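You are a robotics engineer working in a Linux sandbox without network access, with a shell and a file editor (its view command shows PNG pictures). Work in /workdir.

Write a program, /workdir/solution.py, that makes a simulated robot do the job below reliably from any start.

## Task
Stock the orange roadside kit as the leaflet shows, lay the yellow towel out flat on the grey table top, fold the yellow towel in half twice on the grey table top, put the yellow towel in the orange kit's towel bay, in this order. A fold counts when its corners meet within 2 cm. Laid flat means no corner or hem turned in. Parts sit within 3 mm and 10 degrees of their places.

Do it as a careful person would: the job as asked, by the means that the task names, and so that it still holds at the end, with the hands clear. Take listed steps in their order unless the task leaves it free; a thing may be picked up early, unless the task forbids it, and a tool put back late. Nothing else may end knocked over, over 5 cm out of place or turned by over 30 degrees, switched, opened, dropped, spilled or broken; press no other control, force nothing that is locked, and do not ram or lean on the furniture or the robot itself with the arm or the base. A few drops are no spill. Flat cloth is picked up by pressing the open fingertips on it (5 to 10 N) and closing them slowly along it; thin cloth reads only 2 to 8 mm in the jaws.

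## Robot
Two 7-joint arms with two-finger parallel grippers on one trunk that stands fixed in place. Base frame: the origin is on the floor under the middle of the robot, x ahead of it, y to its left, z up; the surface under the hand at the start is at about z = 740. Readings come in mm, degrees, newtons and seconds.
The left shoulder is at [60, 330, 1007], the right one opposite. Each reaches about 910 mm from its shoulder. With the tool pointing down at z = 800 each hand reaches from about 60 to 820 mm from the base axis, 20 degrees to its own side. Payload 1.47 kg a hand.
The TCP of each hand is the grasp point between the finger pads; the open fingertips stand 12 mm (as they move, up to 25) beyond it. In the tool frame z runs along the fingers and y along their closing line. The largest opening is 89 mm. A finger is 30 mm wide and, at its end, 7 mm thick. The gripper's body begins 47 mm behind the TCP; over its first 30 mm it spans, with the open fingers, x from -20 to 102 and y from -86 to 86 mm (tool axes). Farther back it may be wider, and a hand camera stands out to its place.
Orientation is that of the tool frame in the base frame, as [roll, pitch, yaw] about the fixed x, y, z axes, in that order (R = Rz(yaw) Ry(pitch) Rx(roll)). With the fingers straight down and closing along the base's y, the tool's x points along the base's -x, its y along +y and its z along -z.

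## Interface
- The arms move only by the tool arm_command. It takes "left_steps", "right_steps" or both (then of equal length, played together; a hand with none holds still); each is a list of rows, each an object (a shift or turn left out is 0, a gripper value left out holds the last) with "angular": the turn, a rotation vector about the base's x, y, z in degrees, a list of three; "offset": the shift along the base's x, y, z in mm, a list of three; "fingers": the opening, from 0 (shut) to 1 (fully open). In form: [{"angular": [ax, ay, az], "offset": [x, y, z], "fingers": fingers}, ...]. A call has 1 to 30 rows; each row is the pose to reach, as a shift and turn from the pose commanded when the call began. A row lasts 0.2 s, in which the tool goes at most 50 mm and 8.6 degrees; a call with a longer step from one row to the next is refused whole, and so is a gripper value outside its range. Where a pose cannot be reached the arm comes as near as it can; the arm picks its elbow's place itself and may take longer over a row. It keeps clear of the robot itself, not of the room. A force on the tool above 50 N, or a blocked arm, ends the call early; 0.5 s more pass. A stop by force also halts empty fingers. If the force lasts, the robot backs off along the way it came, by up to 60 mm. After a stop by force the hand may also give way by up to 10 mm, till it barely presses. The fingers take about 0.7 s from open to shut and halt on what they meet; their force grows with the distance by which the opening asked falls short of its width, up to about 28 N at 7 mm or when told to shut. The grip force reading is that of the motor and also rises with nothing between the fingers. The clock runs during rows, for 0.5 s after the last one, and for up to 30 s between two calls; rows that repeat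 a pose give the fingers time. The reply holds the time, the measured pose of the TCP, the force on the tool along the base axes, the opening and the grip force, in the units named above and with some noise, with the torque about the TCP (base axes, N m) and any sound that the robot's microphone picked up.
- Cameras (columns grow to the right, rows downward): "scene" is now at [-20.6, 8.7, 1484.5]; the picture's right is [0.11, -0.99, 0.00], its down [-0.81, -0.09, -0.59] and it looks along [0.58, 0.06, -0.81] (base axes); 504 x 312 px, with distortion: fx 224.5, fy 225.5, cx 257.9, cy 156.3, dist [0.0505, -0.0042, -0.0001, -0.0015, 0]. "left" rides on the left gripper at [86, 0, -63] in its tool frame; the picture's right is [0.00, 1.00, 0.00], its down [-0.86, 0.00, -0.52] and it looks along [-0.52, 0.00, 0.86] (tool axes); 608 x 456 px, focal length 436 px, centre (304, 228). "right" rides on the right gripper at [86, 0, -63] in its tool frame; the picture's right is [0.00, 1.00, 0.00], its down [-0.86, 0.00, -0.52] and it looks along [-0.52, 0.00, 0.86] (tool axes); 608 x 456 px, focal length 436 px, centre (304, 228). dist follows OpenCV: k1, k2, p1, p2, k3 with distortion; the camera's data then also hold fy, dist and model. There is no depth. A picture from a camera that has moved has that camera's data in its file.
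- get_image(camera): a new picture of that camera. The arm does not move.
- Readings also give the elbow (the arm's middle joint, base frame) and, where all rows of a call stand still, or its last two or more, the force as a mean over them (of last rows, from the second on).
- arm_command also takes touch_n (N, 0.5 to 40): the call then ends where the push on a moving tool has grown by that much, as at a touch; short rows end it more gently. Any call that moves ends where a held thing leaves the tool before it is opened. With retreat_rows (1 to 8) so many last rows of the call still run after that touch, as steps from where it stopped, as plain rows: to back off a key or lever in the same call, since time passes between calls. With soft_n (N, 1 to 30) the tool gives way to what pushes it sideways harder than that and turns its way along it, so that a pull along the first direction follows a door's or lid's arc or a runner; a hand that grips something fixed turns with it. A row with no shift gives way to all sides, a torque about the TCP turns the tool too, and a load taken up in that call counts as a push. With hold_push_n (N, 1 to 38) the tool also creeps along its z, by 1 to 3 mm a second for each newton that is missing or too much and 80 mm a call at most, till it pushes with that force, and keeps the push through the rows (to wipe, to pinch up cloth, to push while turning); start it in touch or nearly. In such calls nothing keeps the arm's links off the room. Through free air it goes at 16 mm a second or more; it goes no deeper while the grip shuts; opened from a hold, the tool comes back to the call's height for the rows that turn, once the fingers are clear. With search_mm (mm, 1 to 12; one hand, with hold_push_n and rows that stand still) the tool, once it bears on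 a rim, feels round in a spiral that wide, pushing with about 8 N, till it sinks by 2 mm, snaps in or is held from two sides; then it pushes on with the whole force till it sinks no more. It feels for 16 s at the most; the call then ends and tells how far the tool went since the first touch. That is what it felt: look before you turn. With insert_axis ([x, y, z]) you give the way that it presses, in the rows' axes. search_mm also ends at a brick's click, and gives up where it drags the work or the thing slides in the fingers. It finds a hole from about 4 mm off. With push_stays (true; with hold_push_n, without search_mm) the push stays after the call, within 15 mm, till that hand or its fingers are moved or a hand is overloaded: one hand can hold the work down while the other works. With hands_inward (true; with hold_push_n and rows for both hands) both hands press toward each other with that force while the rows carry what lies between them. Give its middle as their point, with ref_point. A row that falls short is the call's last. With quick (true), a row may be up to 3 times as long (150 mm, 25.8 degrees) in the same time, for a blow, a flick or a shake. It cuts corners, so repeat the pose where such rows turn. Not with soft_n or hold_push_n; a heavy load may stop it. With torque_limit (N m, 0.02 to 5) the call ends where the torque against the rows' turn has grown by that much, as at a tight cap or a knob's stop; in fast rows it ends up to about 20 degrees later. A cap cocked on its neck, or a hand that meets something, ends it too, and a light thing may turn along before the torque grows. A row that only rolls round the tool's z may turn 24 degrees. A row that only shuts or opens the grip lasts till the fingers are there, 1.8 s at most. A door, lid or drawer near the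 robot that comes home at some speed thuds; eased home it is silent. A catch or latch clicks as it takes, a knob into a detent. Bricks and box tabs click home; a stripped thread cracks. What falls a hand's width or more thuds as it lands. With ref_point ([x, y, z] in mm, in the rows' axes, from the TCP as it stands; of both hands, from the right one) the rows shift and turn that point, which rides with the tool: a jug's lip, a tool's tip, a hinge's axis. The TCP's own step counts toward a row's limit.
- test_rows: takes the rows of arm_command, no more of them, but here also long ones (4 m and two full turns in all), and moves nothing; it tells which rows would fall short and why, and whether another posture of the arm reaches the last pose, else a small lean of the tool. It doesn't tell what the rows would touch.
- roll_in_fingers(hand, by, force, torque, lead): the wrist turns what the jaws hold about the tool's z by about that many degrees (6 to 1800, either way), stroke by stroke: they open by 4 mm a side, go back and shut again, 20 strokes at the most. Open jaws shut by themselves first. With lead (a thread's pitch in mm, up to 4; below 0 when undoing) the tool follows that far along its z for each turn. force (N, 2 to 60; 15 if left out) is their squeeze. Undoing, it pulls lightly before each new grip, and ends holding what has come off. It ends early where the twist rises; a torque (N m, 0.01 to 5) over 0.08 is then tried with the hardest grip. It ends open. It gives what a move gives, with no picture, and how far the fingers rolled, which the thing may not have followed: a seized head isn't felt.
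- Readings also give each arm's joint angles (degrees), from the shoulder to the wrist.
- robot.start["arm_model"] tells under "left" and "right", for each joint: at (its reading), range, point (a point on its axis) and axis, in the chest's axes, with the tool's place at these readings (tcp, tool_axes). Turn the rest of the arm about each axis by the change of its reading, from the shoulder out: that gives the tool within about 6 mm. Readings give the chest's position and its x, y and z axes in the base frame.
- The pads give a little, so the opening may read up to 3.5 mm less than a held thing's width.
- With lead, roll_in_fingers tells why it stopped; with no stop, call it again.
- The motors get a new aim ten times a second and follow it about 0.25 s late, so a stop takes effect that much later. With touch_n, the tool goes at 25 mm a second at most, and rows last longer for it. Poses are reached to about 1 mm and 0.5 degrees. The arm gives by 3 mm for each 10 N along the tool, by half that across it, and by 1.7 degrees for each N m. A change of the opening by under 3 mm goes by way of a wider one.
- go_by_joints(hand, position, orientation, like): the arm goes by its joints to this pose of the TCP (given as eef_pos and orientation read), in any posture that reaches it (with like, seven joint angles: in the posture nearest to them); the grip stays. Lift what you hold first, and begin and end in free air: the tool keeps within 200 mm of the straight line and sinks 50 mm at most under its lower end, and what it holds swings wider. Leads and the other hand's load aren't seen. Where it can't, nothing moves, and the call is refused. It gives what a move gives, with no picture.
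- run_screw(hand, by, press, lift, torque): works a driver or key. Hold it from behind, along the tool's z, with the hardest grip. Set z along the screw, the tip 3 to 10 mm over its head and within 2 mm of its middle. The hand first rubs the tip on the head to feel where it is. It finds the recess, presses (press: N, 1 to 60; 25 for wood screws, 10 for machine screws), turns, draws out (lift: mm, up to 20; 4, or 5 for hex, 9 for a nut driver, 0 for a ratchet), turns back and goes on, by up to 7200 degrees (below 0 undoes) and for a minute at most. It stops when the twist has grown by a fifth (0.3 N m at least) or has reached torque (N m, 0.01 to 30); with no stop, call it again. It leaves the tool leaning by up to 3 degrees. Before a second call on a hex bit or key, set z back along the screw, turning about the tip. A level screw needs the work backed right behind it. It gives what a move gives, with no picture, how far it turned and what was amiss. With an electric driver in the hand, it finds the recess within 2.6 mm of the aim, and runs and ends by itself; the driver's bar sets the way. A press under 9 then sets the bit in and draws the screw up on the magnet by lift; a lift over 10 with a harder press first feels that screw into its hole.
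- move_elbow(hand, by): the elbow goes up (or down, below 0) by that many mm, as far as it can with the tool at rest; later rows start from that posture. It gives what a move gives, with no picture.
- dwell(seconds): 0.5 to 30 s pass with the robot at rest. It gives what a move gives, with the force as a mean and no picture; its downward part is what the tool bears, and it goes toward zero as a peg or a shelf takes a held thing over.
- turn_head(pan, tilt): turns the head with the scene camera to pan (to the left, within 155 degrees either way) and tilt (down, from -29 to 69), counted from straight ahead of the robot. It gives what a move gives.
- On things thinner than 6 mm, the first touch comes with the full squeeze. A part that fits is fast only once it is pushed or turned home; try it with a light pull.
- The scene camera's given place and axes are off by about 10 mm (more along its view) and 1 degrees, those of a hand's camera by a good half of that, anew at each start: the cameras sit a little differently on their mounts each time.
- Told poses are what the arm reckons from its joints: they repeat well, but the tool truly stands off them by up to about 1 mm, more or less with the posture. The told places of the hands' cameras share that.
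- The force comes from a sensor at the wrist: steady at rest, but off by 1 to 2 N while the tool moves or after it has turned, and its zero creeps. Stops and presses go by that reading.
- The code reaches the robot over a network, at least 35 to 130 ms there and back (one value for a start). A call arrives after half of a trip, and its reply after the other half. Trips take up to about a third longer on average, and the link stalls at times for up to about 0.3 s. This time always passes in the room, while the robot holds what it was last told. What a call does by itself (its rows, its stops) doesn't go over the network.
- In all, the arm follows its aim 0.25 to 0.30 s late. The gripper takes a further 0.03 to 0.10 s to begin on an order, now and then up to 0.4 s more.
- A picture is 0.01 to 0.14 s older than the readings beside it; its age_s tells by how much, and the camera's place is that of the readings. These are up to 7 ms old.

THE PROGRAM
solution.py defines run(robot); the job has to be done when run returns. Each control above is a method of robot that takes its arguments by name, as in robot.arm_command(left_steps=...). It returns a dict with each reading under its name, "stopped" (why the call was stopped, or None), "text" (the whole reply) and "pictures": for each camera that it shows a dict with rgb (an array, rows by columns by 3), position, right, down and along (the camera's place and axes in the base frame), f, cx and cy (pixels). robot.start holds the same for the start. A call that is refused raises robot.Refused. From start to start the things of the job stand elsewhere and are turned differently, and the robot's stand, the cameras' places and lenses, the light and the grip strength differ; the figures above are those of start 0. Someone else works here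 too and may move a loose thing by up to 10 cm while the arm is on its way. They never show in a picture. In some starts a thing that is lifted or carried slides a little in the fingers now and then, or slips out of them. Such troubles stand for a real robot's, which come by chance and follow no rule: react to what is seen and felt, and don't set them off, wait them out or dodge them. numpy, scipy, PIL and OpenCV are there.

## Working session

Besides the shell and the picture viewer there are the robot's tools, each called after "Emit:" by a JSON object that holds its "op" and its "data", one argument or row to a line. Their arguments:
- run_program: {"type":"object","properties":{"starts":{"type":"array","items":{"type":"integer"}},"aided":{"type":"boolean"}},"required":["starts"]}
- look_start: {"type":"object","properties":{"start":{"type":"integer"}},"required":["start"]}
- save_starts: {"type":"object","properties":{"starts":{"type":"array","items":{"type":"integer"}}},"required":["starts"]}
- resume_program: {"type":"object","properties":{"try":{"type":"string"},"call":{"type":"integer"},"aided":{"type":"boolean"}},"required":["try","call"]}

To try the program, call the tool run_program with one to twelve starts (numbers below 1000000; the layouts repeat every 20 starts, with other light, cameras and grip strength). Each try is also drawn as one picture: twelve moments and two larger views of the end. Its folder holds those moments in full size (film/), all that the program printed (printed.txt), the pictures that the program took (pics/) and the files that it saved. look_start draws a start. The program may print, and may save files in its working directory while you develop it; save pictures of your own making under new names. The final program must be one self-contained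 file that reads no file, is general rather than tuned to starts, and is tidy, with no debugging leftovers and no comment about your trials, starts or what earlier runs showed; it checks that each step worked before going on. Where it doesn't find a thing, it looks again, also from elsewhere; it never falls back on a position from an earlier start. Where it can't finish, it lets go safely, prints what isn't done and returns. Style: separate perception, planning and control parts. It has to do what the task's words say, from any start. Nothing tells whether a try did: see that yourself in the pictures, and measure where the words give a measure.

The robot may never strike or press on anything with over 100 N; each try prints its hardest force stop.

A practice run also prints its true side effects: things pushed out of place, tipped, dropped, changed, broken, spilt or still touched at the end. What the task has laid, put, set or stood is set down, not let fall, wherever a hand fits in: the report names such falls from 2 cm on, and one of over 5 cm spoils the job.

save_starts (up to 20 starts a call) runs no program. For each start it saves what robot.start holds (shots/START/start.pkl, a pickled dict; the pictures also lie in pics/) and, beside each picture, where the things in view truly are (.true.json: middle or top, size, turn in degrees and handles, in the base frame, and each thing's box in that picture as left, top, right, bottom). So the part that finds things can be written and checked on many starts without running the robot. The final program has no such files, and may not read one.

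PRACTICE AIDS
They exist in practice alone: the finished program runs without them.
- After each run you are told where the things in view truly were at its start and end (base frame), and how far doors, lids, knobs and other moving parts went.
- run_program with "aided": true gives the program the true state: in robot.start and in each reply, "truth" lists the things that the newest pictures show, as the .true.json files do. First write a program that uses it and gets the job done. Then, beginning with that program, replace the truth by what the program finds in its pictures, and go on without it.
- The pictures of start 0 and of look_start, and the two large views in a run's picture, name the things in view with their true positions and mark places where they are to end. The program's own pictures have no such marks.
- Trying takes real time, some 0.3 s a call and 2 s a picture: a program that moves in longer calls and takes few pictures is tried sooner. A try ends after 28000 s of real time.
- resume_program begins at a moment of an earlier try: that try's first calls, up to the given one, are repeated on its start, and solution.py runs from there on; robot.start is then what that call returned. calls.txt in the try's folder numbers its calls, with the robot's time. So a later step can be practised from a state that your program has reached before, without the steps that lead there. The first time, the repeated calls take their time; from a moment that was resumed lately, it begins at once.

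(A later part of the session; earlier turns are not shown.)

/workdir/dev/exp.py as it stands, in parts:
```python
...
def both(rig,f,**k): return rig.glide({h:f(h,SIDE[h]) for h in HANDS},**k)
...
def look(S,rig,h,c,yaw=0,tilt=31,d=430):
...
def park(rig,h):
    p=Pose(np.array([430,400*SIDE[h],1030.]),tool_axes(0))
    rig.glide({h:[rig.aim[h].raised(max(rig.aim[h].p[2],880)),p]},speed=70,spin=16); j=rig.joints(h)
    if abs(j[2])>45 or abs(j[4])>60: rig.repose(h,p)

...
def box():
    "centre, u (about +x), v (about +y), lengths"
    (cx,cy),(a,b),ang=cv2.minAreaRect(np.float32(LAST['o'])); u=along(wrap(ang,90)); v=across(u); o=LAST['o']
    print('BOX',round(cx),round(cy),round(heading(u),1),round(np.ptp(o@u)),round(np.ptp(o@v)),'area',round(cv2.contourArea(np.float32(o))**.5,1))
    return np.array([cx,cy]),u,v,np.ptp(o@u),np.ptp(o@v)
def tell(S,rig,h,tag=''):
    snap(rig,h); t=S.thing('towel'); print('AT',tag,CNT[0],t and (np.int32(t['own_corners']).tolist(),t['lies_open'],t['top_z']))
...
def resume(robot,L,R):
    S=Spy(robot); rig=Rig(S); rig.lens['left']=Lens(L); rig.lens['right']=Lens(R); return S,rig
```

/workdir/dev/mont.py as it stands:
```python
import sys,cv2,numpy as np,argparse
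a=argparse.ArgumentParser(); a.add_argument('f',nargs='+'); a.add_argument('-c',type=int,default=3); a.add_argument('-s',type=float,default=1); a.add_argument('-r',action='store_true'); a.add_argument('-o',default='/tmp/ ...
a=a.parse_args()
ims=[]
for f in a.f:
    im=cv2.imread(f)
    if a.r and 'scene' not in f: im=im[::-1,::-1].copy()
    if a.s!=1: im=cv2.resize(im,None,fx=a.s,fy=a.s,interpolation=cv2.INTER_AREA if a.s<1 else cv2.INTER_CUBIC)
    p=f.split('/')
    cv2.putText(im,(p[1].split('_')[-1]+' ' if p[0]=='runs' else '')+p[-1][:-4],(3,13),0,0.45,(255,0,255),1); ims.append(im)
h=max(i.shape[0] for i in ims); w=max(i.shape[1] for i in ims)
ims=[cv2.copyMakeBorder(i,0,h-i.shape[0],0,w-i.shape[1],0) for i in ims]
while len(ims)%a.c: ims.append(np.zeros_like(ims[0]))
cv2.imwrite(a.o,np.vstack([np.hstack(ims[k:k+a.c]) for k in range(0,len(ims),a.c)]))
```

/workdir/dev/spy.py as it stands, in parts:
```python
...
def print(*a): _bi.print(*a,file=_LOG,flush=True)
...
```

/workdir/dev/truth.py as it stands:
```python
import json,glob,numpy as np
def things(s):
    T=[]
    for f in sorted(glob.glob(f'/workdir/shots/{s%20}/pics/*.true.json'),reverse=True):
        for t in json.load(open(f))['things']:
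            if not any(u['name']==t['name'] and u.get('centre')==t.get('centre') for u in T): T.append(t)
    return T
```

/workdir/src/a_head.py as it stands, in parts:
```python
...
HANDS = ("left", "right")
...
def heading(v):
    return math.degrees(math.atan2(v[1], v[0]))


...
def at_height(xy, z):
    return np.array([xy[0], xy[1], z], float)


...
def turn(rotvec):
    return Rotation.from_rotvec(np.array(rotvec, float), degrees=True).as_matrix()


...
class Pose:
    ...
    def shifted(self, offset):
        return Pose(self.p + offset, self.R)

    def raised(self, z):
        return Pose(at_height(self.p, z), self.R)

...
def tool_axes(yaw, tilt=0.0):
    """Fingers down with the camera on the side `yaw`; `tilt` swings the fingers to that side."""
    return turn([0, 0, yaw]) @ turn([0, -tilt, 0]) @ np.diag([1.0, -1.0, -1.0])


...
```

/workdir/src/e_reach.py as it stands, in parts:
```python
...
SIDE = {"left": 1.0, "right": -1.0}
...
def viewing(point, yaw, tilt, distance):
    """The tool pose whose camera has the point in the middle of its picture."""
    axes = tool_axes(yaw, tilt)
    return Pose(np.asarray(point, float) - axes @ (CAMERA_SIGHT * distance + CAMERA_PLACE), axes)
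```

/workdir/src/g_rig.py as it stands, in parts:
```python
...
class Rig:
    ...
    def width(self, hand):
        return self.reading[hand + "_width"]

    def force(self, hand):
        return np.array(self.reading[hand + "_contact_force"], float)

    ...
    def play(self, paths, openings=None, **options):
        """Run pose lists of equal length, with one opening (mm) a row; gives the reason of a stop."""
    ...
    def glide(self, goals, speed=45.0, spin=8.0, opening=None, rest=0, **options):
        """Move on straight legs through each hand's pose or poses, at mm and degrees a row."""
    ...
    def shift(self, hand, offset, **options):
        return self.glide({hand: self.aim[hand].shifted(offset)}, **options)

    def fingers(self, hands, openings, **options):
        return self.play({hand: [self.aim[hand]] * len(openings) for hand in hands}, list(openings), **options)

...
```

```bash
cd /workdir && cat dev/exp.py dev/e4.py dev/e5.py dev/e7.py dev/e6.py dev/mkexp.sh dev/lg.sh
```

```text
def pinch(rig,goals,op,force=7,n=4,tries=3,z=764,lift=790,jam=99):
    "goals hand->(xy,yaw,inward)"
    for t in range(tries):
        rig.glide({h:leaned(h,Pose(at_height(g[0]+g[2]*4*t,830 if t==0 else 785),tool_axes(g[1])),5) for h,g in goals.items()},speed=70,spin=16,opening=op+6*t)
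        rig.glide({h:rig.aim[h].raised(z-(3 if op>70 else 0)) for h in goals},speed=30)
        rig.fingers(goals,[op+6*t]*3,hold_push_n=force)
        for o in np.linspace(op+6*t,0,n+1)[1:]: rig.fingers(goals,[o],hold_push_n=force)
        print('AT closed',{h:rig.width(h) for h in goals})
        for tl in(20,-20,30):
            J=[h for h in goals if rig.width(h)>jam]
            if not J: break
            A={h:rig.aim[h] for h in J}
            rig.fingers(J,[20]); rig.glide({h:Pose(A[h].p+25*A[h].R[:,2]-25*turn(A[h].R[:,0]*tl)@A[h].R[:,2]+[0,0,7],turn(A[h].R[:,0]*tl)@A[h].R) for h in J})
            rig.fingers(J,[0]); rig.glide({h:A[h].shifted([0,0,4]) for h in J}); print('AT unjam',tl,{h:rig.width(h) for h in goals})
        rig.glide({h:rig.aim[h].raised(lift) for h in goals},speed=15)
        print('PINCH',op,force,n,t,{h:rig.width(h) for h in goals})
        goals={h:g for h,g in goals.items() if rig.width(h)<1}
        if not goals: return True
    return False
def both(rig,f,**k): return rig.glide({h:f(h,SIDE[h]) for h in HANDS},**k)
def near(hand,xy,yaw,period=180,pref=None):
    pref=azimuth(hand,xy) if pref is None else pref
    return pref+wrap(yaw-pref,period)
def setup(robot):
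    S=Spy(robot); rig=Rig(S)
    tray=np.array(S.thing('tray')['centre']); 
    for h,g in(('left',1),('right',-1)): rig.repose(h,Pose(np.array([420,380*g,1050.]),tool_axes(0)))
    rig.picture('scene'); bo=np.array(S.thing('board')['centre']); f=tray+[100,0,5]
    V={h:[] for h in HANDS}
    for yaw,tilt,d in((0,20,340),(-60,0,260),(0,0,240),(70,20,280)):
        rig.glide({'left':viewing(f,yaw,tilt,d),'right':viewing(bo,-yaw,tilt,d)},speed=70,spin=16,rest=2)
        for h in HANDS: V[h].append(rig.picture(h))
    print(calibrate(rig.lens['left'],V['left'],f,755),calibrate(rig.lens['right'],V['right'],bo,749),[rig.lens[h].error for h in HANDS])
    _pickle.dump({h:[dict(rgb=v.rgb,position=v.told.p,right=v.told.R[:,0],down=v.told.R[:,1],along=v.told.R[:,2],f=v.focal[0],cx=304,cy=228) for v in V[h]] for h in HANDS},open('cal.pkl','wb'))
    return S,rig,np.array([tray[0]-20,tray[1]-320])
CNT=[0]
def look(S,rig,h,c,yaw=0,tilt=31,d=430):
    rig.glide({h:viewing(at_height(c,740),yaw,tilt,d)},speed=70,spin=16,opening=89,rest=1); v=rig.picture(h); o=towel_outline(v); cs=outline_corners(o)
    plan=Plan(c,250,742,1.25); im=plan.sample(v,v.rgb)
    for k in cs:
        p=tuple(np.int32(plan.to_cells(k.tip)).tolist()); cv2.circle(im,p,3,(255,0,0),1)
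    t=S.thing('towel'); print('TOWEL',t['own_corners'],t['lies_open'],t['top_z'])
    im=np.ascontiguousarray(im.transpose(1,0,2)[::-1,::-1])
    for i,k in enumerate(t['own_corners']):
        q=399-plan.to_cells(v.on_plane(v.project(k),742))[::-1]; cv2.putText(im,str(i),(int(q[0])-3,int(q[1])+4),0,0.4,(0,0,255),1)
    LAST['o']=o; CNT[0]+=1; save(f'v{CNT[0]:02d}',im); print('VIEW',CNT[0],'call',S.n); return cs,np.array(t['own_corners'])
def snap(rig,h):
    CNT[0]+=1; v=rig.picture(h); save(f'v{CNT[0]:02d}',v.rgb[56:,104:504] if h!='scene' else cv2.resize(v.rgb[0:240,135:375],(400,400)))
def nearest(cs,p): return min(cs,key=lambda k:norm(k.tip-p[:2]))

def park(rig,h):
    p=Pose(np.array([430,400*SIDE[h],1030.]),tool_axes(0))
    rig.glide({h:[rig.aim[h].raised(max(rig.aim[h].p[2],880)),p]},speed=70,spin=16); j=rig.joints(h)
    if abs(j[2])>45 or abs(j[4])>60: rig.repose(h,p)

LAST={}
def box():
    "centre, u (about +x), v (about +y), lengths"
    (cx,cy),(a,b),ang=cv2.minAreaRect(np.float32(LAST['o'])); u=along(wrap(ang,90)); v=across(u); o=LAST['o']
    print('BOX',round(cx),round(cy),round(heading(u),1),round(np.ptp(o@u)),round(np.ptp(o@v)),'area',round(cv2.contourArea(np.float32(o))**.5,1))
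    return np.array([cx,cy]),u,v,np.ptp(o@u),np.ptp(o@v)
def tell(S,rig,h,tag=''):
    snap(rig,h); t=S.thing('towel'); print('AT',tag,CNT[0],t and (np.int32(t['own_corners']).tolist(),t['lies_open'],t['top_z']))
def unfold(S,rig,W):
    op,ins=46,34
    park(rig,'left')
    cs,T=look(S,rig,'right',W,0)
    k=nearest(cs,T[1]); p=k.tip+k.inward*ins
    A='right' if k.inward[1]>0 else 'left'; B=OTHER[A]; g=SIDE[A]
    pinch(rig,{A:(p,heading(k.inward)+90*g,k.inward)},op)
    R=tool_axes(0)
    rig.glide({A:[rig.aim[A].raised(950),leaned(A,Pose(at_height(W+[-20,-130*g],1170),R))]},speed=40,rest=2)
    rig.glide({A:[leaned(A,Pose(at_height(W+[-20,-70*g],1095),R)),leaned(A,Pose(at_height(W+[-20,0],1080),R)),Pose(at_height(W+[-20,230*g],850),R)]},speed=25)
    cs,T=look(S,rig,B,W+[0,-20*g],-70*g,15)
    k=nearest(cs,T[3]); j=int(np.argmax(k.edges[:,0])); e=k.edges[j]; n=across(e)*np.sign(across(e)@k.inward)
    p=k.tip+e*52+n*15
    pinch(rig,{B:(p,near(B,p,heading(e)+90,pref=0),n*0.3)},op)
    both(rig,lambda h,s:Pose(at_height(W+[-120,130*s],1020),R),speed=30)
    both(rig,lambda h,s:rig.aim[h].shifted([0,60*s,0]),speed=4,touch_n=2)
    both(rig,lambda h,s:[rig.aim[h].shifted([0,-s*3,-30]),rig.aim[h].shifted([215,-s*3,-245])],speed=25)
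    rig.fingers([B],[45]); rig.shift(B,[0,-30*g,150])
    cs,T=look(S,rig,B,W+[0,-20*g],-70*g,15)
    k=max(cs,key=lambda k:k.runs.min()-3*abs(k.angle-90)); p=k.tip+k.inward*ins
    pinch(rig,{B:(p,heading(k.inward)-90*g,k.inward)},op)
    both(rig,lambda h,s:[rig.aim[h].raised(850),leaned(h,Pose(at_height(W+[150,103*s],1060),tool_axes(45*s)))],speed=30)
    both(rig,lambda h,s:rig.aim[h].shifted([0,45*s,0]),speed=3,touch_n=2)
    print('SPAN',norm(rig.pose('left').p-rig.pose('right').p))
def resume(robot,L,R):
    S=Spy(robot); rig=Rig(S); rig.lens['left']=Lens(L); rig.lens['right']=Lens(R); return S,rig
def run(robot):
    S,rig,W=setup(robot); front=W[0]-182
    unfold(S,rig,W); tell(S,rig,'scene','hang')
    Y={h:rig.aim[h].p[1]-2*SIDE[h] for h in HANDS}
    P=lambda h,x,z:leaned(h,Pose(np.array([x,Y[h],z]),tool_axes(45*SIDE[h])))
    both(rig,lambda h,s:[P(h,W[0]+150,1020),P(h,W[0]+120,995),P(h,W[0]+70,975),P(h,W[0]-120,785)],speed=25)
    rig.fingers(HANDS,[50]); both(rig,lambda h,s:rig.aim[h].shifted([0,0,80]))
    park(rig,'right'); look(S,rig,'left',W,0,31,480); c,u,v,a,b=box()
    # second lay
    yaw=heading(u)
    rig.glide({'left':Pose(at_height(c+u*100+v*150,950),tool_axes(60))},speed=70,spin=16)
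    pinch(rig,{h:(c+u*(a/2-30)+v*s*(b/2-20),yaw+90*s,-u) for h,s in SIDE.items()},46)
    P=lambda h,x,z:Pose(np.array([x,W[1]-15+SIDE[h]*(b/2-20),z]),tool_axes(90*SIDE[h]))
    both(rig,lambda h,s:[P(h,c[0]-60,1030),P(h,front-15,1030),P(h,front-15,990)],speed=30); tell(S,rig,'scene','hang2')
    both(rig,lambda h,s:[P(h,front+50,985),P(h,front+270,785),P(h,front+280,766)],speed=25)
    rig.play({h:[rig.aim[h].shifted([max(k,0)*4,0,0]) for k in range(-1,8)] for h in HANDS},[0,0,12,22,32,42,50,56,56],hold_push_n=4)
    both(rig,lambda h,s:rig.aim[h].shifted([0,0,80]))
    park(rig,'right'); look(S,rig,'left',W,0,31,480); c,u,v,a,b=box()
    # fold 1
    yaw=heading(u)
    rig.glide({'left':Pose(at_height(c+u*100+v*150,950),tool_axes(60))},speed=70,spin=16)
    pinch(rig,{h:(c+u*(a/2-30)+v*s*(b/2-20),yaw+90*s,-u) for h,s in SIDE.items()},46,lift=780); tell(S,rig,'left','pinched')
    P=lambda h,x,z:Pose(at_height(c+u*x+v*SIDE[h]*(b/2-20),z),tool_axes(yaw+90*SIDE[h]))
    r=a/2-53; d=20
    both(rig,lambda h,s:[P(h,d,765+r),P(h,d-r+10,780)],speed=15); tell(S,rig,'left','over')
    rig.fingers(HANDS,[30,60,85]); tell(S,rig,'left','open')
    both(rig,lambda h,s:rig.aim[h].shifted([0,0,80]))
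    park(rig,'right'); look(S,rig,'left',W,0,31,480); c,u,v,a,b=box()
    # fold 2
    yaw=heading(u); park(rig,'left')
    pinch(rig,{'right':(c-v*(b/2-32),yaw,v)},50,force=9,lift=780); tell(S,rig,'right','pinched2')
    P=lambda y,z:Pose(at_height(c+v*y,z),tool_axes(yaw)); r=b/2-57; d=-15
    rig.glide({'right':[P(d,765+r)]},speed=15); tell(S,rig,'right','top2')
    rig.glide({'right':[P(d+r-10,785)]},speed=15)
    rig.fingers(['right'],[30,60,85]); rig.shift('right',[0,0,80])
    look(S,rig,'right',W,0,31,430); box()
def run(robot):
    S,rig=resume(robot,[1.2,3.1,-3,-.4,-.3,-.4],[-.6,-1.8,9.5,.2,.1,0]); W=np.array([452,-65.]); bay=np.array([407,255.])
    look(S,rig,'left',W,0,31,480); c,u,v,a,b=box()
    yaw=heading(u)
    rig.glide({'left':Pose(at_height(c+v*150,950),tool_axes(60))},speed=70,spin=16)
    pinch(rig,{h:(c+v*s*(b/2-16),yaw+90*s,-v*s*0.5) for h,s in SIDE.items()},44,force=8,lift=780)
    P=lambda h,x,z,t=0:Pose(np.array([W[0]+x,W[1]+SIDE[h]*(b/2-16),z]),turn([0,t,0])@tool_axes(90*SIDE[h]))
    both(rig,lambda h,s:[rig.aim[h].raised(915),P(h,-110,915)],speed=25,rest=2)
    both(rig,lambda h,s:[P(h,-85,875),P(h,-40,860),P(h,50,775,25)],speed=20)
    rig.fingers(HANDS,[20]); both(rig,lambda h,s:rig.aim[h].shifted([25,0,60]),speed=20)
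    park(rig,'right'); look(S,rig,'left',W,0,31,430); c,u,v,a,b=box()
    yaw=heading(u)
    pinch(rig,{'left':(c,yaw,u*0)},56,force=10,lift=785,z=766); tell(S,rig,'left','pinched2')
    P=lambda y,z,t=0:Pose(np.array([W[0],W[1]+y,z]),turn([-t,0,0])@tool_axes(0))
    rig.glide({'left':[rig.aim['left'].raised(925),P(-150,925)]},speed=25,rest=2); tell(S,rig,'left','hang2')
    rig.glide({'left':[P(-140,902),P(-30,878),P(20,855),P(100,778,25)]},speed=20)
    rig.fingers(['left'],[24]); rig.shift('left',[0,25,60],speed=20)
    look(S,rig,'left',W,0,31,380); c,u,v,a,b=box()
    rig.glide({'left':viewing(at_height(c-u*73-v*73,745),-110,0,170)},speed=70,spin=16); tell(S,rig,'left','corners')
    yaw=heading(u)
    pinch(rig,{'left':(c+v*(b/2-12),yaw,-v)},50,force=8,lift=785,z=766); tell(S,rig,'left','pinched3')
    P=lambda y,z,t=0:Pose(np.array([bay[0],bay[1]+y,z]),turn([-t,0,0])@tool_axes(0))
    rig.glide({'left':[rig.aim['left'].raised(925),P(-190,925)]},speed=25,rest=2); tell(S,rig,'left','hang3')
    rig.glide({'left':[P(-170,900),P(-70,880),P(-20,860),P(55,785,20)]},speed=20); tell(S,rig,'scene','bay')
    rig.fingers(['left'],[24]); rig.shift('left',[0,25,60],speed=20)
    look(S,rig,'left',bay,0,10,300); box()
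def run(robot):
    S,rig=resume(robot,[1.2,3.1,-3,-.4,-.3,-.4],[-.6,-1.8,9.5,.2,.1,0]); W=np.array([452,-65.]); bay=np.array([407,255.])
    look(S,rig,'left',W,0,31,430); c,u,v,a,b=box()
    yaw=heading(u); Y={'left':0,'right':-179.9}
    both(rig,lambda h,s:Pose(at_height(c+u*s*70+v*s*150,920),tool_axes(Y[h]*0.9)),speed=70,spin=16)
    pinch(rig,{h:(c+u*s*(a/2-{'left':8,'right':18}[h]),yaw+Y[h],u*0) for h,s in SIDE.items()},80,jam=7,force=11,lift=785); tell(S,rig,'right','pinched2');tell(S,rig,'left','pinched2')
    P=lambda h,y,z,t=0:Pose(np.array([W[0]+SIDE[h]*(a/2-{'left':8,'right':18}[h]),W[1]+y,z]),turn([-t,0,0])@tool_axes(Y[h]))
    both(rig,lambda h,s:[rig.aim[h].raised(895),P(h,-130,895)],speed=25,rest=2); tell(S,rig,'right','hang2'); tell(S,rig,'left','hang2')
    both(rig,lambda h,s:[P(h,-120,878),P(h,-35,853),P(h,10,832),P(h,75,778,25)],speed=20)
    rig.fingers(HANDS,[24]); both(rig,lambda h,s:rig.aim[h].shifted([0,25,60]),speed=20)
    both(rig,lambda h,s:Pose(at_height(W+[s*70,s*150],920),tool_axes(Y[h]*0.9)),speed=70,spin=16); park(rig,'right')
    look(S,rig,'left',W,0,31,380); c,u,v,a,b=box()
    rig.glide({'left':viewing(at_height(c-u*73-v*73,745),-110,0,170)},speed=70,spin=16); tell(S,rig,'left','corners')
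    yaw=heading(u)
    pinch(rig,{'left':(c+v*(b/2-8),yaw+90,-v)},50,force=7,lift=775); tell(S,rig,'left','pinched3')
    P=lambda y,z,t=0:Pose(np.array([bay[0],bay[1]+y,z]),tool_axes(90))
    rig.glide({'left':[P(-150,795,25),P(-80,795,25),P(70,775,25)]},speed=20); tell(S,rig,'scene','bay')
    rig.fingers(['left'],[50]); rig.shift('left',[0,0,60],speed=20)
    look(S,rig,'left',bay,0,10,300); box()
def run(robot):
    S,rig=resume(robot,[1.2,3.1,-3,-.4,-.3,-.4],[-.6,-1.8,9.5,.2,.1,0]); W=np.array([452,-65.]); h='right'
    park(rig,'left'); ims=[]
    def T(tag,a=None,keep=True):
        v=rig.picture(h); t=S.thing('towel'); b=np.array(t['own_corners'])
        if keep: ims.append(v.rgb[200:400,174:434])
        if a is not None: print('AT',tag,'w',rig.width(h),'z',rig.pose(h).p[2],'F',rig.force(h)[2],'top',t['top_z'],'dy',(b-a)[:,1])
        return b
    rig.glide({h:[Pose(np.array([400,-200,950.]),tool_axes(y)) for y in(90,170)]},speed=70,spin=16)
    b=T('',keep=False)
    for op,f in((40,11),(60,11),(74,11),(88,11),(50,11),(60,20)):
        v=unit((b[2]+b[3]-b[0]-b[1])[:2]); u=-across(v); c=(b[0]+b[3])[:2]/2; print('AT start',op,f,b[:,:2].tolist())
        rig.glide({h:Pose(at_height(c+u*22,790),tool_axes(heading(-u)))},speed=70,spin=16,opening=op)
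        rig.glide({h:rig.aim[h].raised(764 if op<70 else 761 if op<80 else 756)},speed=30)
        rig.fingers([h],[op]*3,hold_push_n=f); a=b
        for o in(op*.75,op*.5,op*.25,0):
            rig.fingers([h],[o],hold_push_n=f); T(o,a if o in(0,op*.5) else None)
        rig.shift(h,[0,0,50],speed=12); T('up',a)
        rig.shift(h,[0,0,-40],speed=15); rig.fingers([h],[50]); rig.glide({h:rig.aim[h].raised(815)},speed=30); b=T('',keep=False)
        G={'right':Pose(at_height(b[1,:2]+v*30+u*40,815),tool_axes(heading(-u))),'left':Pose(at_height(b[2,:2]-v*30+u*40,815),tool_axes(0))}
        rig.glide(G,speed=70,opening=20); both(rig,lambda h,s:G[h].raised(766)); rig.fingers(HANDS,[20]*2,hold_push_n=5)
        d=(300-(b[2]-b[1])[:2]@v)/2
        both(rig,lambda h,s:rig.aim[h].shifted(at_height(v*s*d,0)),speed=10,hold_push_n=5)
        both(rig,lambda h,s:[rig.aim[h].raised(815),rig.aim[h].raised(850).shifted([0,100*(s>0),0])]); b=T('',keep=False)
    save('strip',np.vstack([np.hstack(ims[k:k+6]) for k in range(0,36,6)]))
    park(rig,'right'); look(S,rig,'left',W,0,31,380)
cat src/a_head.py src/b_camera.py src/d_towelsee.py src/e_reach.py src/g_rig.py dev/spy.py dev/exp.py $1 > solution.py; python3 -c "import ast;ast.parse(open('solution.py').read())"
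grep -E "PINCH|TOWEL|BOX|VIEW|reach|^AT|hold_push|REFUS" $1/log.txt | sed 's/\.0,/,/g;s/\.0\]/]/g;s/, /,/g;s/ j\[[^]]*\]//g' | cut -c1-${2:-240}
```

```bash
cd /workdir && grep "^AT" runs/019_start10/log.txt | cut -c1-200; python3 - <<'E'
import sys; sys.path.insert(0,'dev')
from truth import things
import numpy as np
for s in range(20):
    T=things(s); 
    if s==0: print(type(T), T if not isinstance(T,(list,dict)) else '')
    L=T if isinstance(T,list) else list(T.values())
    g=lambda n:[t for t in L if t['name'].endswith(n)]
    tr=g('tray')[0]['centre']; print(s,np.int32(tr[:2]),'R dist to bay near-right',int(np.hypot(tr[0]-65-70-60,tr[1]-75+330)), np.int32(g('board')[0]['centre'][:2]) if g('board') else None, np.int32(g('leaflet')[0]['centre'][:2]) if g('leaflet') else None)
print(g('towel'))
E
```

```text
AT start 40 11 [[361.0, -212.0], [365.0, -202.0], [367.0, 84.0], [365.0, 83.0]]
AT 20.0 w 20.0 z 768.3 F 11.1 top 766.0 dy [10. 10. -2. -3.]
AT 0 w 1.5 z 767.6 F 10.9 top 765.0 dy [10.  9. -3. -4.]
AT up w 0.0 z 779.3 F 3.4 top 765.0 dy [ 6.  6. -2. -3.]
AT start 60 11 [[369.0, -217.0], [369.0, -208.0], [363.0, 81.0], [359.0, 79.0]]
AT 30.0 w 29.2 z 768.1 F 10.4 top 765.0 dy [ 19.  21. -15. -15.]
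AT 0 w 5.9 z 767.9 F 11.0 top 777.0 dy [ 26.  31. -25. -26.]
AT up w 5.9 z 814.0 F 3.3 top 807.0 dy [ 37.  51. -45. -45.]
AT start 74 11 [[362.0, -215.0], [357.0, -204.0], [351.0, 88.0], [347.0, 83.0]]
AT 37.0 w 35.5 z 767.4 F 10.9 top 765.0 dy [ 24.  24. -21. -21.]
AT 0 w 13.7 z 768.1 F 11.5 top 764.0 dy [ 30.  37. -29. -29.]
AT up w 13.3 z 814.0 F 3.5 top 806.0 dy [ 24.  52. -44. -28.]
AT start 88 11 [[361.0, -215.0], [350.0, -206.0], [331.0, 84.0], [337.0, 83.0]]
AT 44.0 w 43.3 z 766.6 F 12.7 top 765.0 dy [ 26.  28. -26. -26.]
AT 0 w 4.1 z 767.8 F 10.6 top 777.0 dy [ 41.  49. -54. -52.]
AT up w 4.1 z 814.2 F 3.1 top 823.0 dy [ 49.  58. -76. -73.]
AT start 50 11 [[360.0, -222.0], [347.0, -214.0], [308.0, 74.0], [310.0, 70.0]]
AT 25.0 w 23.7 z 768.1 F 10.7 top 780.0 dy [ 15.  18. -13. -13.]
AT 0 w 3.3 z 768.0 F 10.9 top 790.0 dy [ 22.  37. -28. -16.]
AT up w 3.0 z 815.5 F 3.3 top 808.0 dy [ 21.  59. -48. -15.]
AT start 60 20 [[355.0, -206.0], [342.0, -204.0], [285.0, 80.0], [305.0, 88.0]]
AT 30.0 w 27.4 z 767.7 F 19.9 top 764.0 dy [ 24.  26. -19. -17.]
AT 0 w 5.5 z 767.6 F 20.5 top 766.0 dy [ 29.  32. -28. -25.]
AT up w 5.2 z 809.8 F 3.5 top 805.0 dy [ 33.  36. -44. -42.]
<class 'list'> 
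0 [522 405] R dist to bay near-right 736 [ 529 -247] [806  91]
1 [572 305] R dist to bay near-right 675 [ 529 -314] None
2 [472 305] R dist to bay near-right 624 [ 443 -294] None
3 [472 405] R dist to bay near-right 715 [ 460 -205] None
4 [472 405] R dist to bay near-right 715 [ 478 -196] [792  79]
5 [422 455] R dist to bay near-right 745 [ 410 -155] [785  76]
6 [522 355] R dist to bay near-right 692 None [841  95]
7 [422 355] R dist to bay near-right 650 [ 410 -255] [738  -8]
8 [472 405] R dist to bay near-right 715 [ 460 -205] [799 148]
9 [572 405] R dist to bay near-right 760 None None
10 [472 255] R dist to bay near-right 580 [ 460 -355] [ 781 -172]
11 [522 355] R dist to bay near-right 692 [ 531 -237] None
12 [472 305] R dist to bay near-right 624 [ 452 -303] [807  82]
13 [472 255] R dist to bay near-right 580 [ 460 -355] None
14 [472 405] R dist to bay near-right 715 [ 460 -205] [766  14]
15 [422 255] R dist to bay near-right 558 [ 397 -319] [762  -8]
16 [472 405] R dist to bay near-right 715 [ 460 -205] [815 201]
17 [572 405] R dist to bay near-right 760 [ 560 -205] None
18 [422 405] R dist to bay near-right 697 [ 410 -205] [746 155]
19 [522 355] R dist to bay near-right 692 [ 523 -254] [807   9]
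[{'name': 'yellow towel', 'centre': [473.0, 63.0, 755.0], 'corners': [[350.0, 45.0, 757.0], [432.0, -58.0, 745.0], [582.0, 24.0, 741.0], [504.0, 174.0, 770.0]], 'top_z': 800.0, 'own_corners': [[515.0, 165.0, 741.0], [582.0, 24.0, 741.0], [515.0, -34.0, 751.0], [388.0, 40.0, 741.0]], 'lies_open': 0.38, 'box': [224, 145, 285, 196]}]
```

```bash
cd /workdir && cat >> dev/exp.py <<'E'
def grab(rig,goals,ops,force,free=None,lift=785):
    "goals hand->(xy,yaw); ops pressed openings; free = z for the unpressed clamp"
    op=ops[0]
    rig.glide({h:Pose(at_height(g[0],800),tool_axes(g[1])) for h,g in goals.items()},speed=60,spin=16,opening=op)
    rig.glide({h:rig.aim[h].raised(776) for h in goals},speed=30,rest=3)
    zero={h:rig.force(h)[2] for h in goals}; f=force+np.mean(list(zero.values())); print('AT zero',zero)
    rig.glide({h:rig.aim[h].raised(np.interp(op,[50,74,88],[765,762,757])) for h in goals},speed=10)
    rig.fingers(goals,[op]*3,hold_push_n=f)
    for o in ops[1:]: rig.fingers(goals,[o],hold_push_n=f)
    if free:
        rig.glide({h:rig.aim[h].raised(free) for h in goals},speed=10); rig.fingers(goals,[0])
    rig.glide({h:rig.aim[h].raised(lift) for h in goals},speed=15)
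    print('PINCH',ops,force,free,{h:rig.width(h) for h in goals})
E
cat > dev/e9.py <<'E'
def run(robot):
    S,rig=resume(robot,[1.2,3.1,-3,-.4,-.3,-.4],[-.6,-1.8,9.5,.2,.1,0]); W=np.array([452,-65.]); bay=np.array([407,255.])
    look(S,rig,'left',W,0,31,430); c,u,v,a,b=box()
    yaw=heading(u); Y={'left':0,'right':-179.9}; I={'left':8,'right':16}
    both(rig,lambda h,s:Pose(at_height(c+u*s*70+v*s*150,920),tool_axes(-Y[h]*0.5)),speed=70,spin=16)
    both(rig,lambda h,s:Pose(at_height(c+u*s*80+v*s*100,880),tool_axes(-Y[h]*0.95)),speed=70,spin=16)
    grab(rig,{h:(c+u*s*(a/2-I[h]),yaw+Y[h]) for h,s in SIDE.items()},*V2); tell(S,rig,'right','pinched2')
    P=lambda h,y,z,t=0:Pose(np.array([bay[0]+SIDE[h]*(a/2-I[h]),W[1]+y,z]),turn([-t,0,0])@tool_axes(Y[h]))
    both(rig,lambda h,s:[rig.aim[h].raised(895),P(h,-100,895)],speed=25,rest=2); tell(S,rig,'right','hang2')
    both(rig,lambda h,s:[P(h,-90,878),P(h,-5,853),P(h,40,832),P(h,105,778,25)],speed=20)
    rig.fingers(HANDS,[24]); both(rig,lambda h,s:rig.aim[h].shifted([0,25,60]),speed=20)
    both(rig,lambda h,s:Pose(at_height(W+[s*70,s*170],920),tool_axes(-Y[h]*0.9)),speed=70,spin=16); park(rig,'right')
    look(S,rig,'left',W+[-30,50],0,31,380); c,u,v,a,b=box()
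    rig.glide({'left':viewing(at_height(c-u*73-v*73,745),-110,0,170)},speed=70,spin=16); tell(S,rig,'left','corners')
    yaw=heading(u)
    grab(rig,{'left':(c+v*(b/2-12),yaw-90)},*V3,lift=778); tell(S,rig,'left','pinched3')
    P=lambda y,z,t=0:Pose(np.array([bay[0],bay[1]+y,z]),tool_axes(-90))
    rig.glide({'left':[P(-150,795,25),P(-80,795,25),P(62,778,25)]},speed=20); tell(S,rig,'left','bay')
    rig.fingers(['left'],[50]); rig.shift('left',[0,0,60],speed=20)
    look(S,rig,'left',bay,0,10,300); box()
E
(cat dev/e9.py; echo "V2=([80,60,40],12,771); V3=([64,48,32],14,773)") > /tmp/e.py; sh dev/mkexp.sh /tmp/e.py
```

```text
(no output)
```

Emit:
{"op": "resume_program", "data": {
  "try": "011_start10",
  "call": 70,
  "aided": true
}}

```text
start 10: the program ran to its end; ended at 203 s after 41 calls; force stops 0; side effects: none; picture: runs/020_start10/film.png
truly, at the start (base frame, mm): green grease pot middle [312.0, -256.0, 764.0], turned -8.0 degrees; red tape roll middle [522.0, -519.0, 749.0], turned 96.0 degrees; spare wheel bearing middle [620.0, -326.0, 756.0], turned -131.0 degrees; yellow paste bottle middle [604.0, -496.0, 774.0], turned 63.0 degrees; gold wheel nut middle [419.0, -475.0, 755.0], turned -121.0 degrees; gold wheel nut middle [431.0, -364.0, 764.0], turned -80.0 degrees; gold wheel nut middle [641.0, -217.0, 755.0], turned -47.0 degrees; blue penlight middle [371.0, -519.0, 778.0], turned 18.0 degrees; yellow towel middle [486.0, -63.0, 754.0], its own corners [[509.0, 43.0, 741.0], [605.0, -84.0, 741.0], [531.0, -170.0, 741.0], [427.0, -82.0, 741.0]], 38% lying open; grey table top top [620.0, -55.0, 740.0], turned -90.0 degrees; orange kit's towel bay top [407.0, 255.0, 744.0], turned -90.0 degrees; spares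 board middle [460.0, -355.0, 744.0], turned -90.0 degrees; orange kit tray middle [472.0, 255.0, 750.0], turned -90.0 degrees; roadside kit leaflet middle [781.0, -172.0, 873.0], turned -89.0 degrees
truly, at the end (base frame, mm): green grease pot middle [312.0, -256.0, 764.0], turned -7.0 degrees; red tape roll middle [522.0, -519.0, 749.0], turned 96.0 degrees; spare wheel bearing middle [620.0, -326.0, 756.0], turned -131.0 degrees; yellow paste bottle middle [604.0, -496.0, 774.0], turned 63.0 degrees; gold wheel nut middle [419.0, -475.0, 755.0], turned -121.0 degrees; gold wheel nut middle [431.0, -364.0, 764.0], turned -80.0 degrees; gold wheel nut middle [641.0, -217.0, 755.0], turned -47.0 degrees; blue penlight middle [371.0, -519.0, 778.0], turned 18.0 degrees; yellow towel middle [408.0, 250.0, 758.0], its own corners [[381.0, 166.0, 752.0], [357.0, 196.0, 749.0], [364.0, 176.0, 745.0], [363.0, 174.0, 746.0]], 21% lying open; grey table top top [620.0, -55.0, 740.0], turned -90.0 degrees; orange kit's towel bay top [407.0, 255.0, 744.0], turned -90.0 degrees; orange kit tray middle [472.0, 255.0, 750.0], turned -90.0 degrees; spares board middle [460.0, -355.0, 744.0], turned -90.0 degrees
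```

```bash
cd /workdir && (cat dev/e9.py; echo "V2=([72,54,36,18,0],17,None); V3=([64,48,32,16,0],17,None)") > /tmp/e.py; sh dev/mkexp.sh /tmp/e.py
```

```text
(no output)
```

Emit:
{"op": "resume_program", "data": {
  "try": "011_start10",
  "call": 70,
  "aided": true
}}

```text
start 10: the program ran to its end; ended at 201 s after 41 calls; force stops 0; side effects: none; picture: runs/021_start10/film.png
truly, at the start (base frame, mm): green grease pot middle [312.0, -256.0, 764.0], turned -8.0 degrees; red tape roll middle [522.0, -519.0, 749.0], turned 96.0 degrees; spare wheel bearing middle [620.0, -326.0, 756.0], turned -131.0 degrees; yellow paste bottle middle [604.0, -496.0, 774.0], turned 63.0 degrees; gold wheel nut middle [419.0, -475.0, 755.0], turned -121.0 degrees; gold wheel nut middle [431.0, -364.0, 764.0], turned -80.0 degrees; gold wheel nut middle [641.0, -217.0, 755.0], turned -47.0 degrees; blue penlight middle [371.0, -519.0, 778.0], turned 18.0 degrees; yellow towel middle [486.0, -63.0, 754.0], its own corners [[509.0, 43.0, 741.0], [605.0, -84.0, 741.0], [531.0, -170.0, 741.0], [427.0, -82.0, 741.0]], 38% lying open; grey table top top [620.0, -55.0, 740.0], turned -90.0 degrees; orange kit's towel bay top [407.0, 255.0, 744.0], turned -90.0 degrees; spares board middle [460.0, -355.0, 744.0], turned -90.0 degrees; orange kit tray middle [472.0, 255.0, 750.0], turned -90.0 degrees; roadside kit leaflet middle [781.0, -172.0, 873.0], turned -89.0 degrees
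truly, at the end (base frame, mm): green grease pot middle [312.0, -256.0, 764.0], turned -7.0 degrees; red tape roll middle [522.0, -519.0, 749.0], turned 96.0 degrees; spare wheel bearing middle [620.0, -326.0, 756.0], turned -131.0 degrees; yellow paste bottle middle [604.0, -496.0, 774.0], turned 63.0 degrees; gold wheel nut middle [419.0, -475.0, 755.0], turned -121.0 degrees; gold wheel nut middle [431.0, -364.0, 764.0], turned -80.0 degrees; gold wheel nut middle [641.0, -217.0, 755.0], turned -47.0 degrees; blue penlight middle [371.0, -519.0, 778.0], turned 18.0 degrees; yellow towel middle [401.0, 238.0, 753.0], its own corners [[348.0, 146.0, 765.0], [316.0, 241.0, 745.0], [321.0, 214.0, 745.0], [344.0, 151.0, 761.0]], 26% lying open; grey table top top [620.0, -55.0, 740.0], turned -90.0 degrees; orange kit's towel bay top [407.0, 255.0, 744.0], turned -90.0 degrees; orange kit tray middle [472.0, 255.0, 750.0], turned -90.0 degrees; spares board middle [460.0, -355.0, 744.0], turned -90.0 degrees
```

```bash
cd /workdir; for r in 020 021; do grep -E "PINCH|TOWEL|BOX|reach|^AT|REFUS|left the" runs/${r}_start10/log.txt | sed 's/\.0,/,/g;s/\.0\]/]/g;s/, /,/g' | cut -c1-200; done; python3 dev/mont.py runs/020_start10/v0[2-8].png runs/020_start10/v01.png runs/021_start10/v0[2-8].png -c 4 -s 0.9
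```

```text
TOWEL [[361,-212,741],[365,-202,743],[367,84,747],[365,83,746]] 0.51 766.0
BOX 430 -64 -3.1 149 300 area 205.2
AT zero {'left': np.float64(0.2),'right': np.float64(3.3)}
PINCH [80,60,40] 12 771 {'left': 3.7,'right': 4.1}
AT pinched2 2 ([[361,-177,741],[365,-167,746],[366,44,748],[363,42,748]],0.38,790.0)
AT hang2 3 ([[347,-175,747],[338,-177,772],[337,-150,762],[335,-151,763]],0.09,904.0)
TOWEL [[352,-96,741],[342,-79,748],[335,-67,741],[339,-78,741]] 0.27 772.0
BOX 406 -15 0.5 152 159 area 148.7
AT corners 5 ([[352,-96,741],[342,-79,748],[335,-67,741],[339,-78,741]],0.27,772.0)
AT zero {'left': np.float64(1.2)}
PINCH [64,48,32] 14 773 {'left': 5.5}
AT pinched3 6 ([[356,-89,747],[345,-64,746],[337,-67,741],[339,-77,741]],0.21,781.0)
AT bay 7 ([[381,166,753],[357,196,749],[364,176,745],[363,174,746]],0.2,787.0)
TOWEL [[381,166,752],[357,196,749],[364,176,745],[363,174,746]] 0.21 789.0
BOX 403 249 8.4 131 168 area 131.5
TOWEL [[361,-212,741],[365,-202,743],[367,84,747],[365,83,746]] 0.51 766.0
BOX 430 -64 -3.1 149 300 area 205.2
AT zero {'left': np.float64(0.4),'right': np.float64(3.1)}
PINCH [72,54,36,18,0] 17 None {'left': 3.7,'right': 13.7}
AT pinched2 2 ([[365,-187,741],[367,-175,746],[370,62,748],[372,64,748]],0.42,775.0)
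AT hang2 3 ([[432,-170,741],[351,-167,762],[348,-138,743],[370,-121,746]],0.13,891.0)
TOWEL [[405,-126,741],[349,-80,744],[354,-63,741],[383,-55,741]] 0.29 771.0
BOX 415 -25 15.9 157 185 area 152.3
AT corners 5 ([[405,-126,741],[349,-80,744],[354,-63,741],[383,-55,741]],0.29,771.0)
AT zero {'left': np.float64(0.5)}
PINCH [64,48,32,16,0] 17 None {'left': 3.3}
AT pinched3 6 ([[394,-121,741],[338,-61,741],[349,-46,741],[379,-44,741]],0.25,774.0)
AT bay 7 ([[348,145,765],[316,241,745],[321,214,745],[344,150,761]],0.25,782.0)
TOWEL [[348,146,765],[316,241,745],[321,214,745],[344,151,761]] 0.26 778.0
BOX 392 239 7.1 151 186 area 148.6
```

View /tmp/m.png

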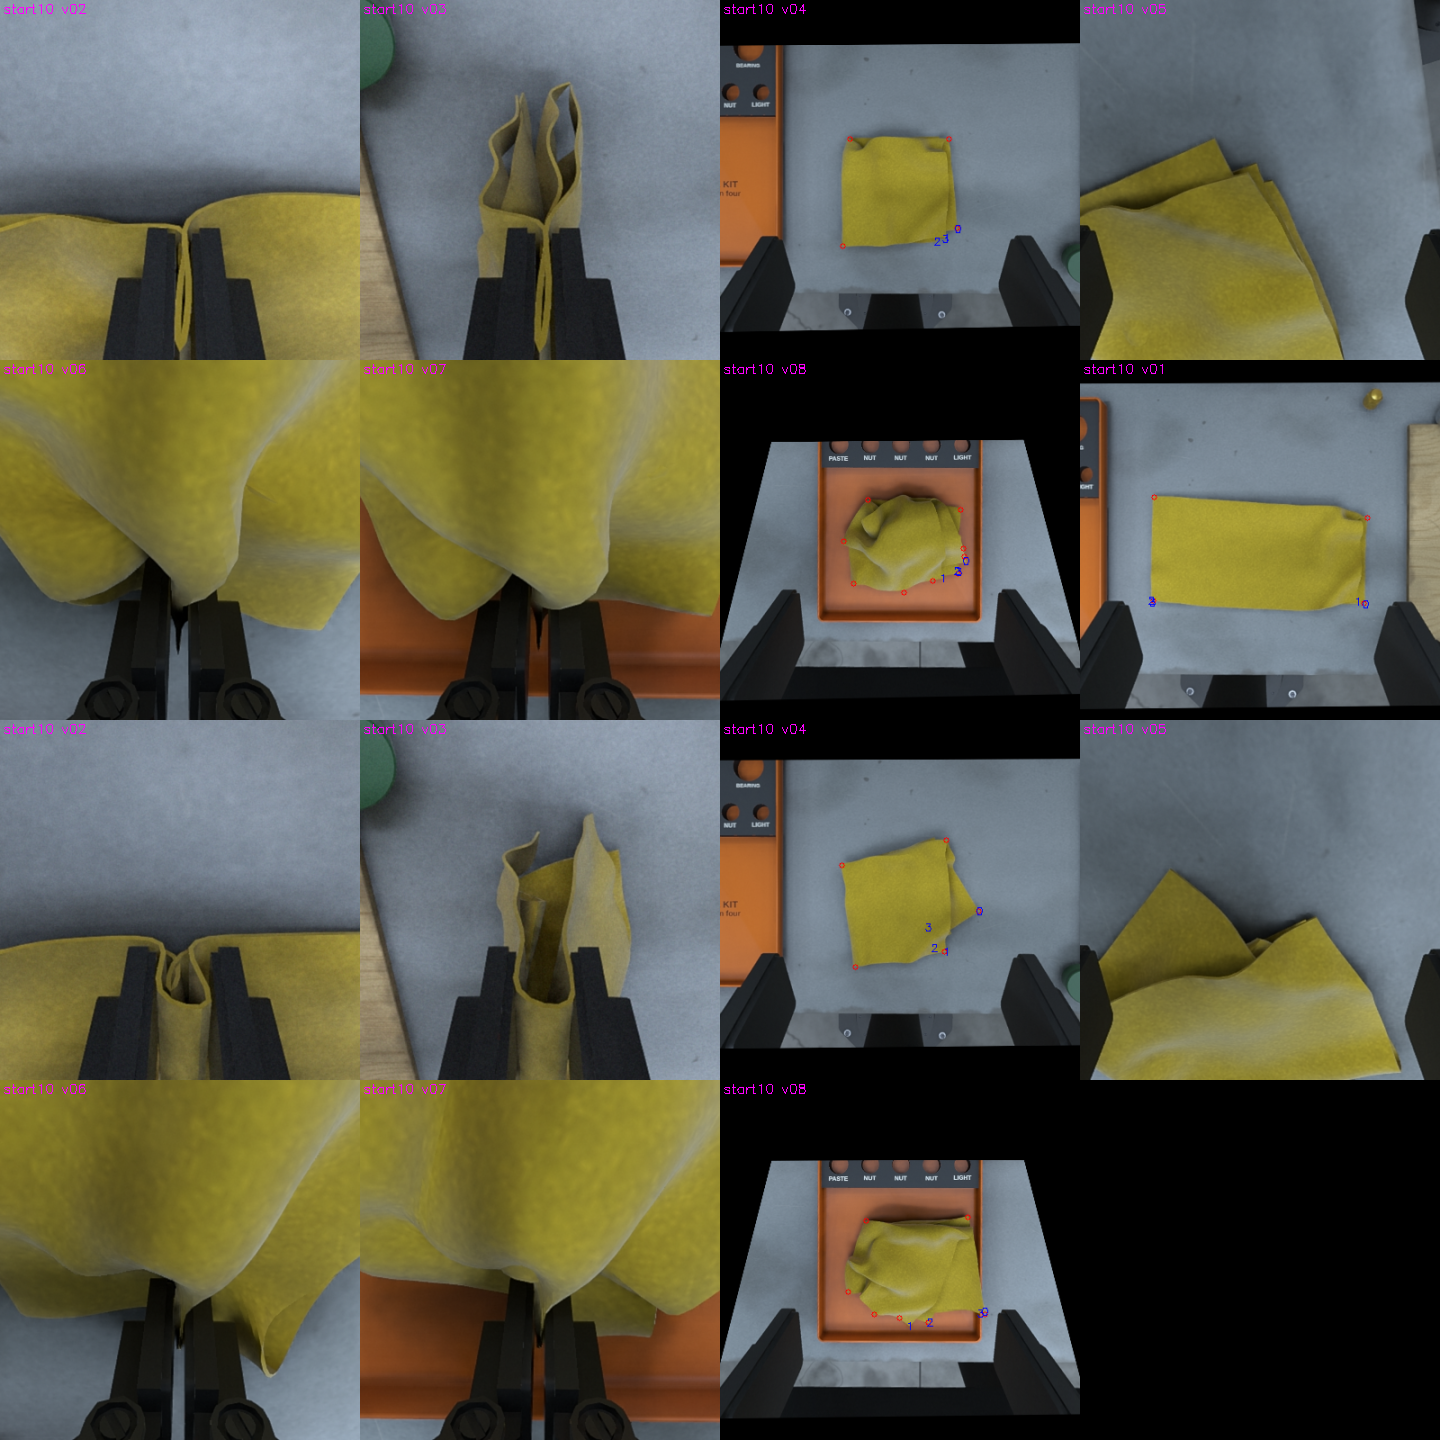

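```bash
cd /workdir
cat > dev/e9.py <<'E'
def run(robot):
    S,rig=resume(robot,[1.2,3.1,-3,-.4,-.3,-.4],[-.6,-1.8,9.5,.2,.1,0]); W=np.array([452,-65.]); bay=np.array([407,255.])
    look(S,rig,'left',W,0,31,430); c,u,v,a,b=box()
    G={h:Pose(at_height(c+v*s*(b/2-28)-u*15,800),tool_axes(heading(u)+90*s)) for h,s in SIDE.items()}
    rig.glide({h:[G[h].raised(900),G[h]] for h in G},speed=70,spin=16,opening=70); both(rig,lambda h,s:G[h].raised(764),speed=12); rig.fingers(HANDS,[70]*2,hold_push_n=6)
    both(rig,lambda h,s:rig.aim[h].shifted(at_height(v*s*12,0)),speed=4,hold_push_n=6)
    both(rig,lambda h,s:[rig.aim[h].raised(815),rig.aim[h].raised(900)]); park(rig,'right')
    look(S,rig,'left',W,0,31,430); c,u,v,a,b=box()
    yaw=heading(u); Y={'left':0,'right':-179.9}; I={'left':10,'right':14}
    both(rig,lambda h,s:Pose(at_height(c+u*s*70+v*s*150,920),tool_axes(-Y[h]*0.5)),speed=70,spin=16)
    both(rig,lambda h,s:Pose(at_height(c+u*s*80+v*s*100,880),tool_axes(-Y[h]*0.95)),speed=70,spin=16)
    grab(rig,{h:(c+u*s*(a/2-I[h]),yaw+Y[h]) for h,s in SIDE.items()},*V2); tell(S,rig,'right','pinched2')
    P=lambda h,y,z,t=0:Pose(np.array([bay[0]+SIDE[h]*(a/2-I[h]+1),W[1]+y,z]),turn([-t,0,0])@tool_axes(Y[h]))
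    both(rig,lambda h,s:[rig.aim[h].raised(895),P(h,-100,895)],speed=25,rest=2); tell(S,rig,'right','hang2')
    both(rig,lambda h,s:[P(h,-90,880),P(h,-5,853,20),P(h,45,822,40),P(h,105,772,45)],speed=20)
    rig.fingers(HANDS,[20]); both(rig,lambda h,s:rig.aim[h].shifted([0,40,35]),speed=15)
    both(rig,lambda h,s:Pose(at_height(W+[s*70,s*170],920),tool_axes(-Y[h]*0.9)),speed=70,spin=16); park(rig,'right')
    look(S,rig,'left',W+[-30,50],0,31,380); c,u,v,a,b=box()
    yaw=heading(u)
    if ONE:
        grab(rig,{'left':(c+v*(b/2-38),yaw)},[56,42,28],12,773,lift=778); tell(S,rig,'left','pinched3')
        P=lambda y,z,t=0:Pose(np.array([bay[0],bay[1]+y,z]),tool_axes(0))
        rig.glide({'left':[P(-170,800),P(-60,800),P(10,778)]},speed=20); tell(S,rig,'left','bay')
        H=['left']; d=np.array([0,1.,0])
    else:
        both(rig,lambda h,s:Pose(at_height(c+v*s*150,920),tool_axes(90*s)),speed=70,spin=16)
        grab(rig,{h:(c-u*(a/2-42)+v*s*62,yaw+90*s) for h,s in SIDE.items()},[56,42,28],12,773,lift=780); tell(S,rig,'right','pinched3')
        P=lambda h,x,z:Pose(np.array([bay[0]+x,bay[1]+62*SIDE[h],z]),tool_axes(90*SIDE[h]))
        both(rig,lambda h,s:[rig.aim[h].raised(885),P(h,85,885),P(h,85,852),P(h,55,830),P(h,-10,778)],speed=20); tell(S,rig,'right','bay')
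        H=HANDS; d=np.array([-1.,0,0])
    rig.fingers(H,[14]); rig.glide({h:rig.aim[h].raised(772) for h in H}); rig.fingers(H,[14]*2,hold_push_n=7)
    for o in(28,42,56): rig.play({h:[rig.aim[h].shifted(d*9)] for h in H},[o],hold_push_n=7)
    tell(S,rig,H[-1],'spread')
    rig.glide({h:rig.aim[h].raised(860) for h in H},speed=25)
    if not ONE: park(rig,'right')
    look(S,rig,'left',bay,0,10,300); box()
E
(cat dev/e9.py; echo "V2=([64,48,32],10,771); ONE=True") > /tmp/e.py; sh dev/mkexp.sh /tmp/e.py
```

```text
(no output)
```

Emit:
{"op": "resume_program", "data": {
  "try": "011_start10",
  "call": 70,
  "aided": true
}}

```text
start 10: the program ran to its end; ended at 217 s after 53 calls; force stops 0; side effects: none; picture: runs/022_start10/film.png
truly, at the start (base frame, mm): green grease pot middle [312.0, -256.0, 764.0], turned -8.0 degrees; red tape roll middle [522.0, -519.0, 749.0], turned 96.0 degrees; spare wheel bearing middle [620.0, -326.0, 756.0], turned -131.0 degrees; yellow paste bottle middle [604.0, -496.0, 774.0], turned 63.0 degrees; gold wheel nut middle [419.0, -475.0, 755.0], turned -121.0 degrees; gold wheel nut middle [431.0, -364.0, 764.0], turned -80.0 degrees; gold wheel nut middle [641.0, -217.0, 755.0], turned -47.0 degrees; blue penlight middle [371.0, -519.0, 778.0], turned 18.0 degrees; yellow towel middle [486.0, -63.0, 754.0], its own corners [[509.0, 43.0, 741.0], [605.0, -84.0, 741.0], [531.0, -170.0, 741.0], [427.0, -82.0, 741.0]], 38% lying open; grey table top top [620.0, -55.0, 740.0], turned -90.0 degrees; orange kit's towel bay top [407.0, 255.0, 744.0], turned -90.0 degrees; spares board middle [460.0, -355.0, 744.0], turned -90.0 degrees; orange kit tray middle [472.0, 255.0, 750.0], turned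 -90.0 degrees; roadside kit leaflet middle [781.0, -172.0, 873.0], turned -89.0 degrees
truly, at the end (base frame, mm): green grease pot middle [312.0, -256.0, 764.0], turned -7.0 degrees; red tape roll middle [522.0, -519.0, 749.0], turned 96.0 degrees; spare wheel bearing middle [620.0, -326.0, 756.0], turned -131.0 degrees; yellow paste bottle middle [604.0, -496.0, 774.0], turned 63.0 degrees; gold wheel nut middle [419.0, -475.0, 755.0], turned -121.0 degrees; gold wheel nut middle [431.0, -364.0, 764.0], turned -80.0 degrees; gold wheel nut middle [641.0, -217.0, 755.0], turned -47.0 degrees; blue penlight middle [371.0, -519.0, 778.0], turned 18.0 degrees; yellow towel middle [412.0, 216.0, 753.0], its own corners [[365.0, 142.0, 773.0], [357.0, 166.0, 759.0], [377.0, 125.0, 768.0], [377.0, 125.0, 770.0]], 26% lying open; grey table top top [620.0, -55.0, 740.0], turned -90.0 degrees; orange kit's towel bay top [407.0, 255.0, 744.0], turned -90.0 degrees; orange kit tray middle [472.0, 255.0, 750.0], turned -90.0 degrees; spares board middle [460.0, -355.0, 744.0], turned -90.0 degrees
```

```bash
cd /workdir && (cat dev/e9.py; echo "V2=([54,40,27],10,770); ONE=False") > /tmp/e.py; sh dev/mkexp.sh /tmp/e.py
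```

```text
(no output)
```

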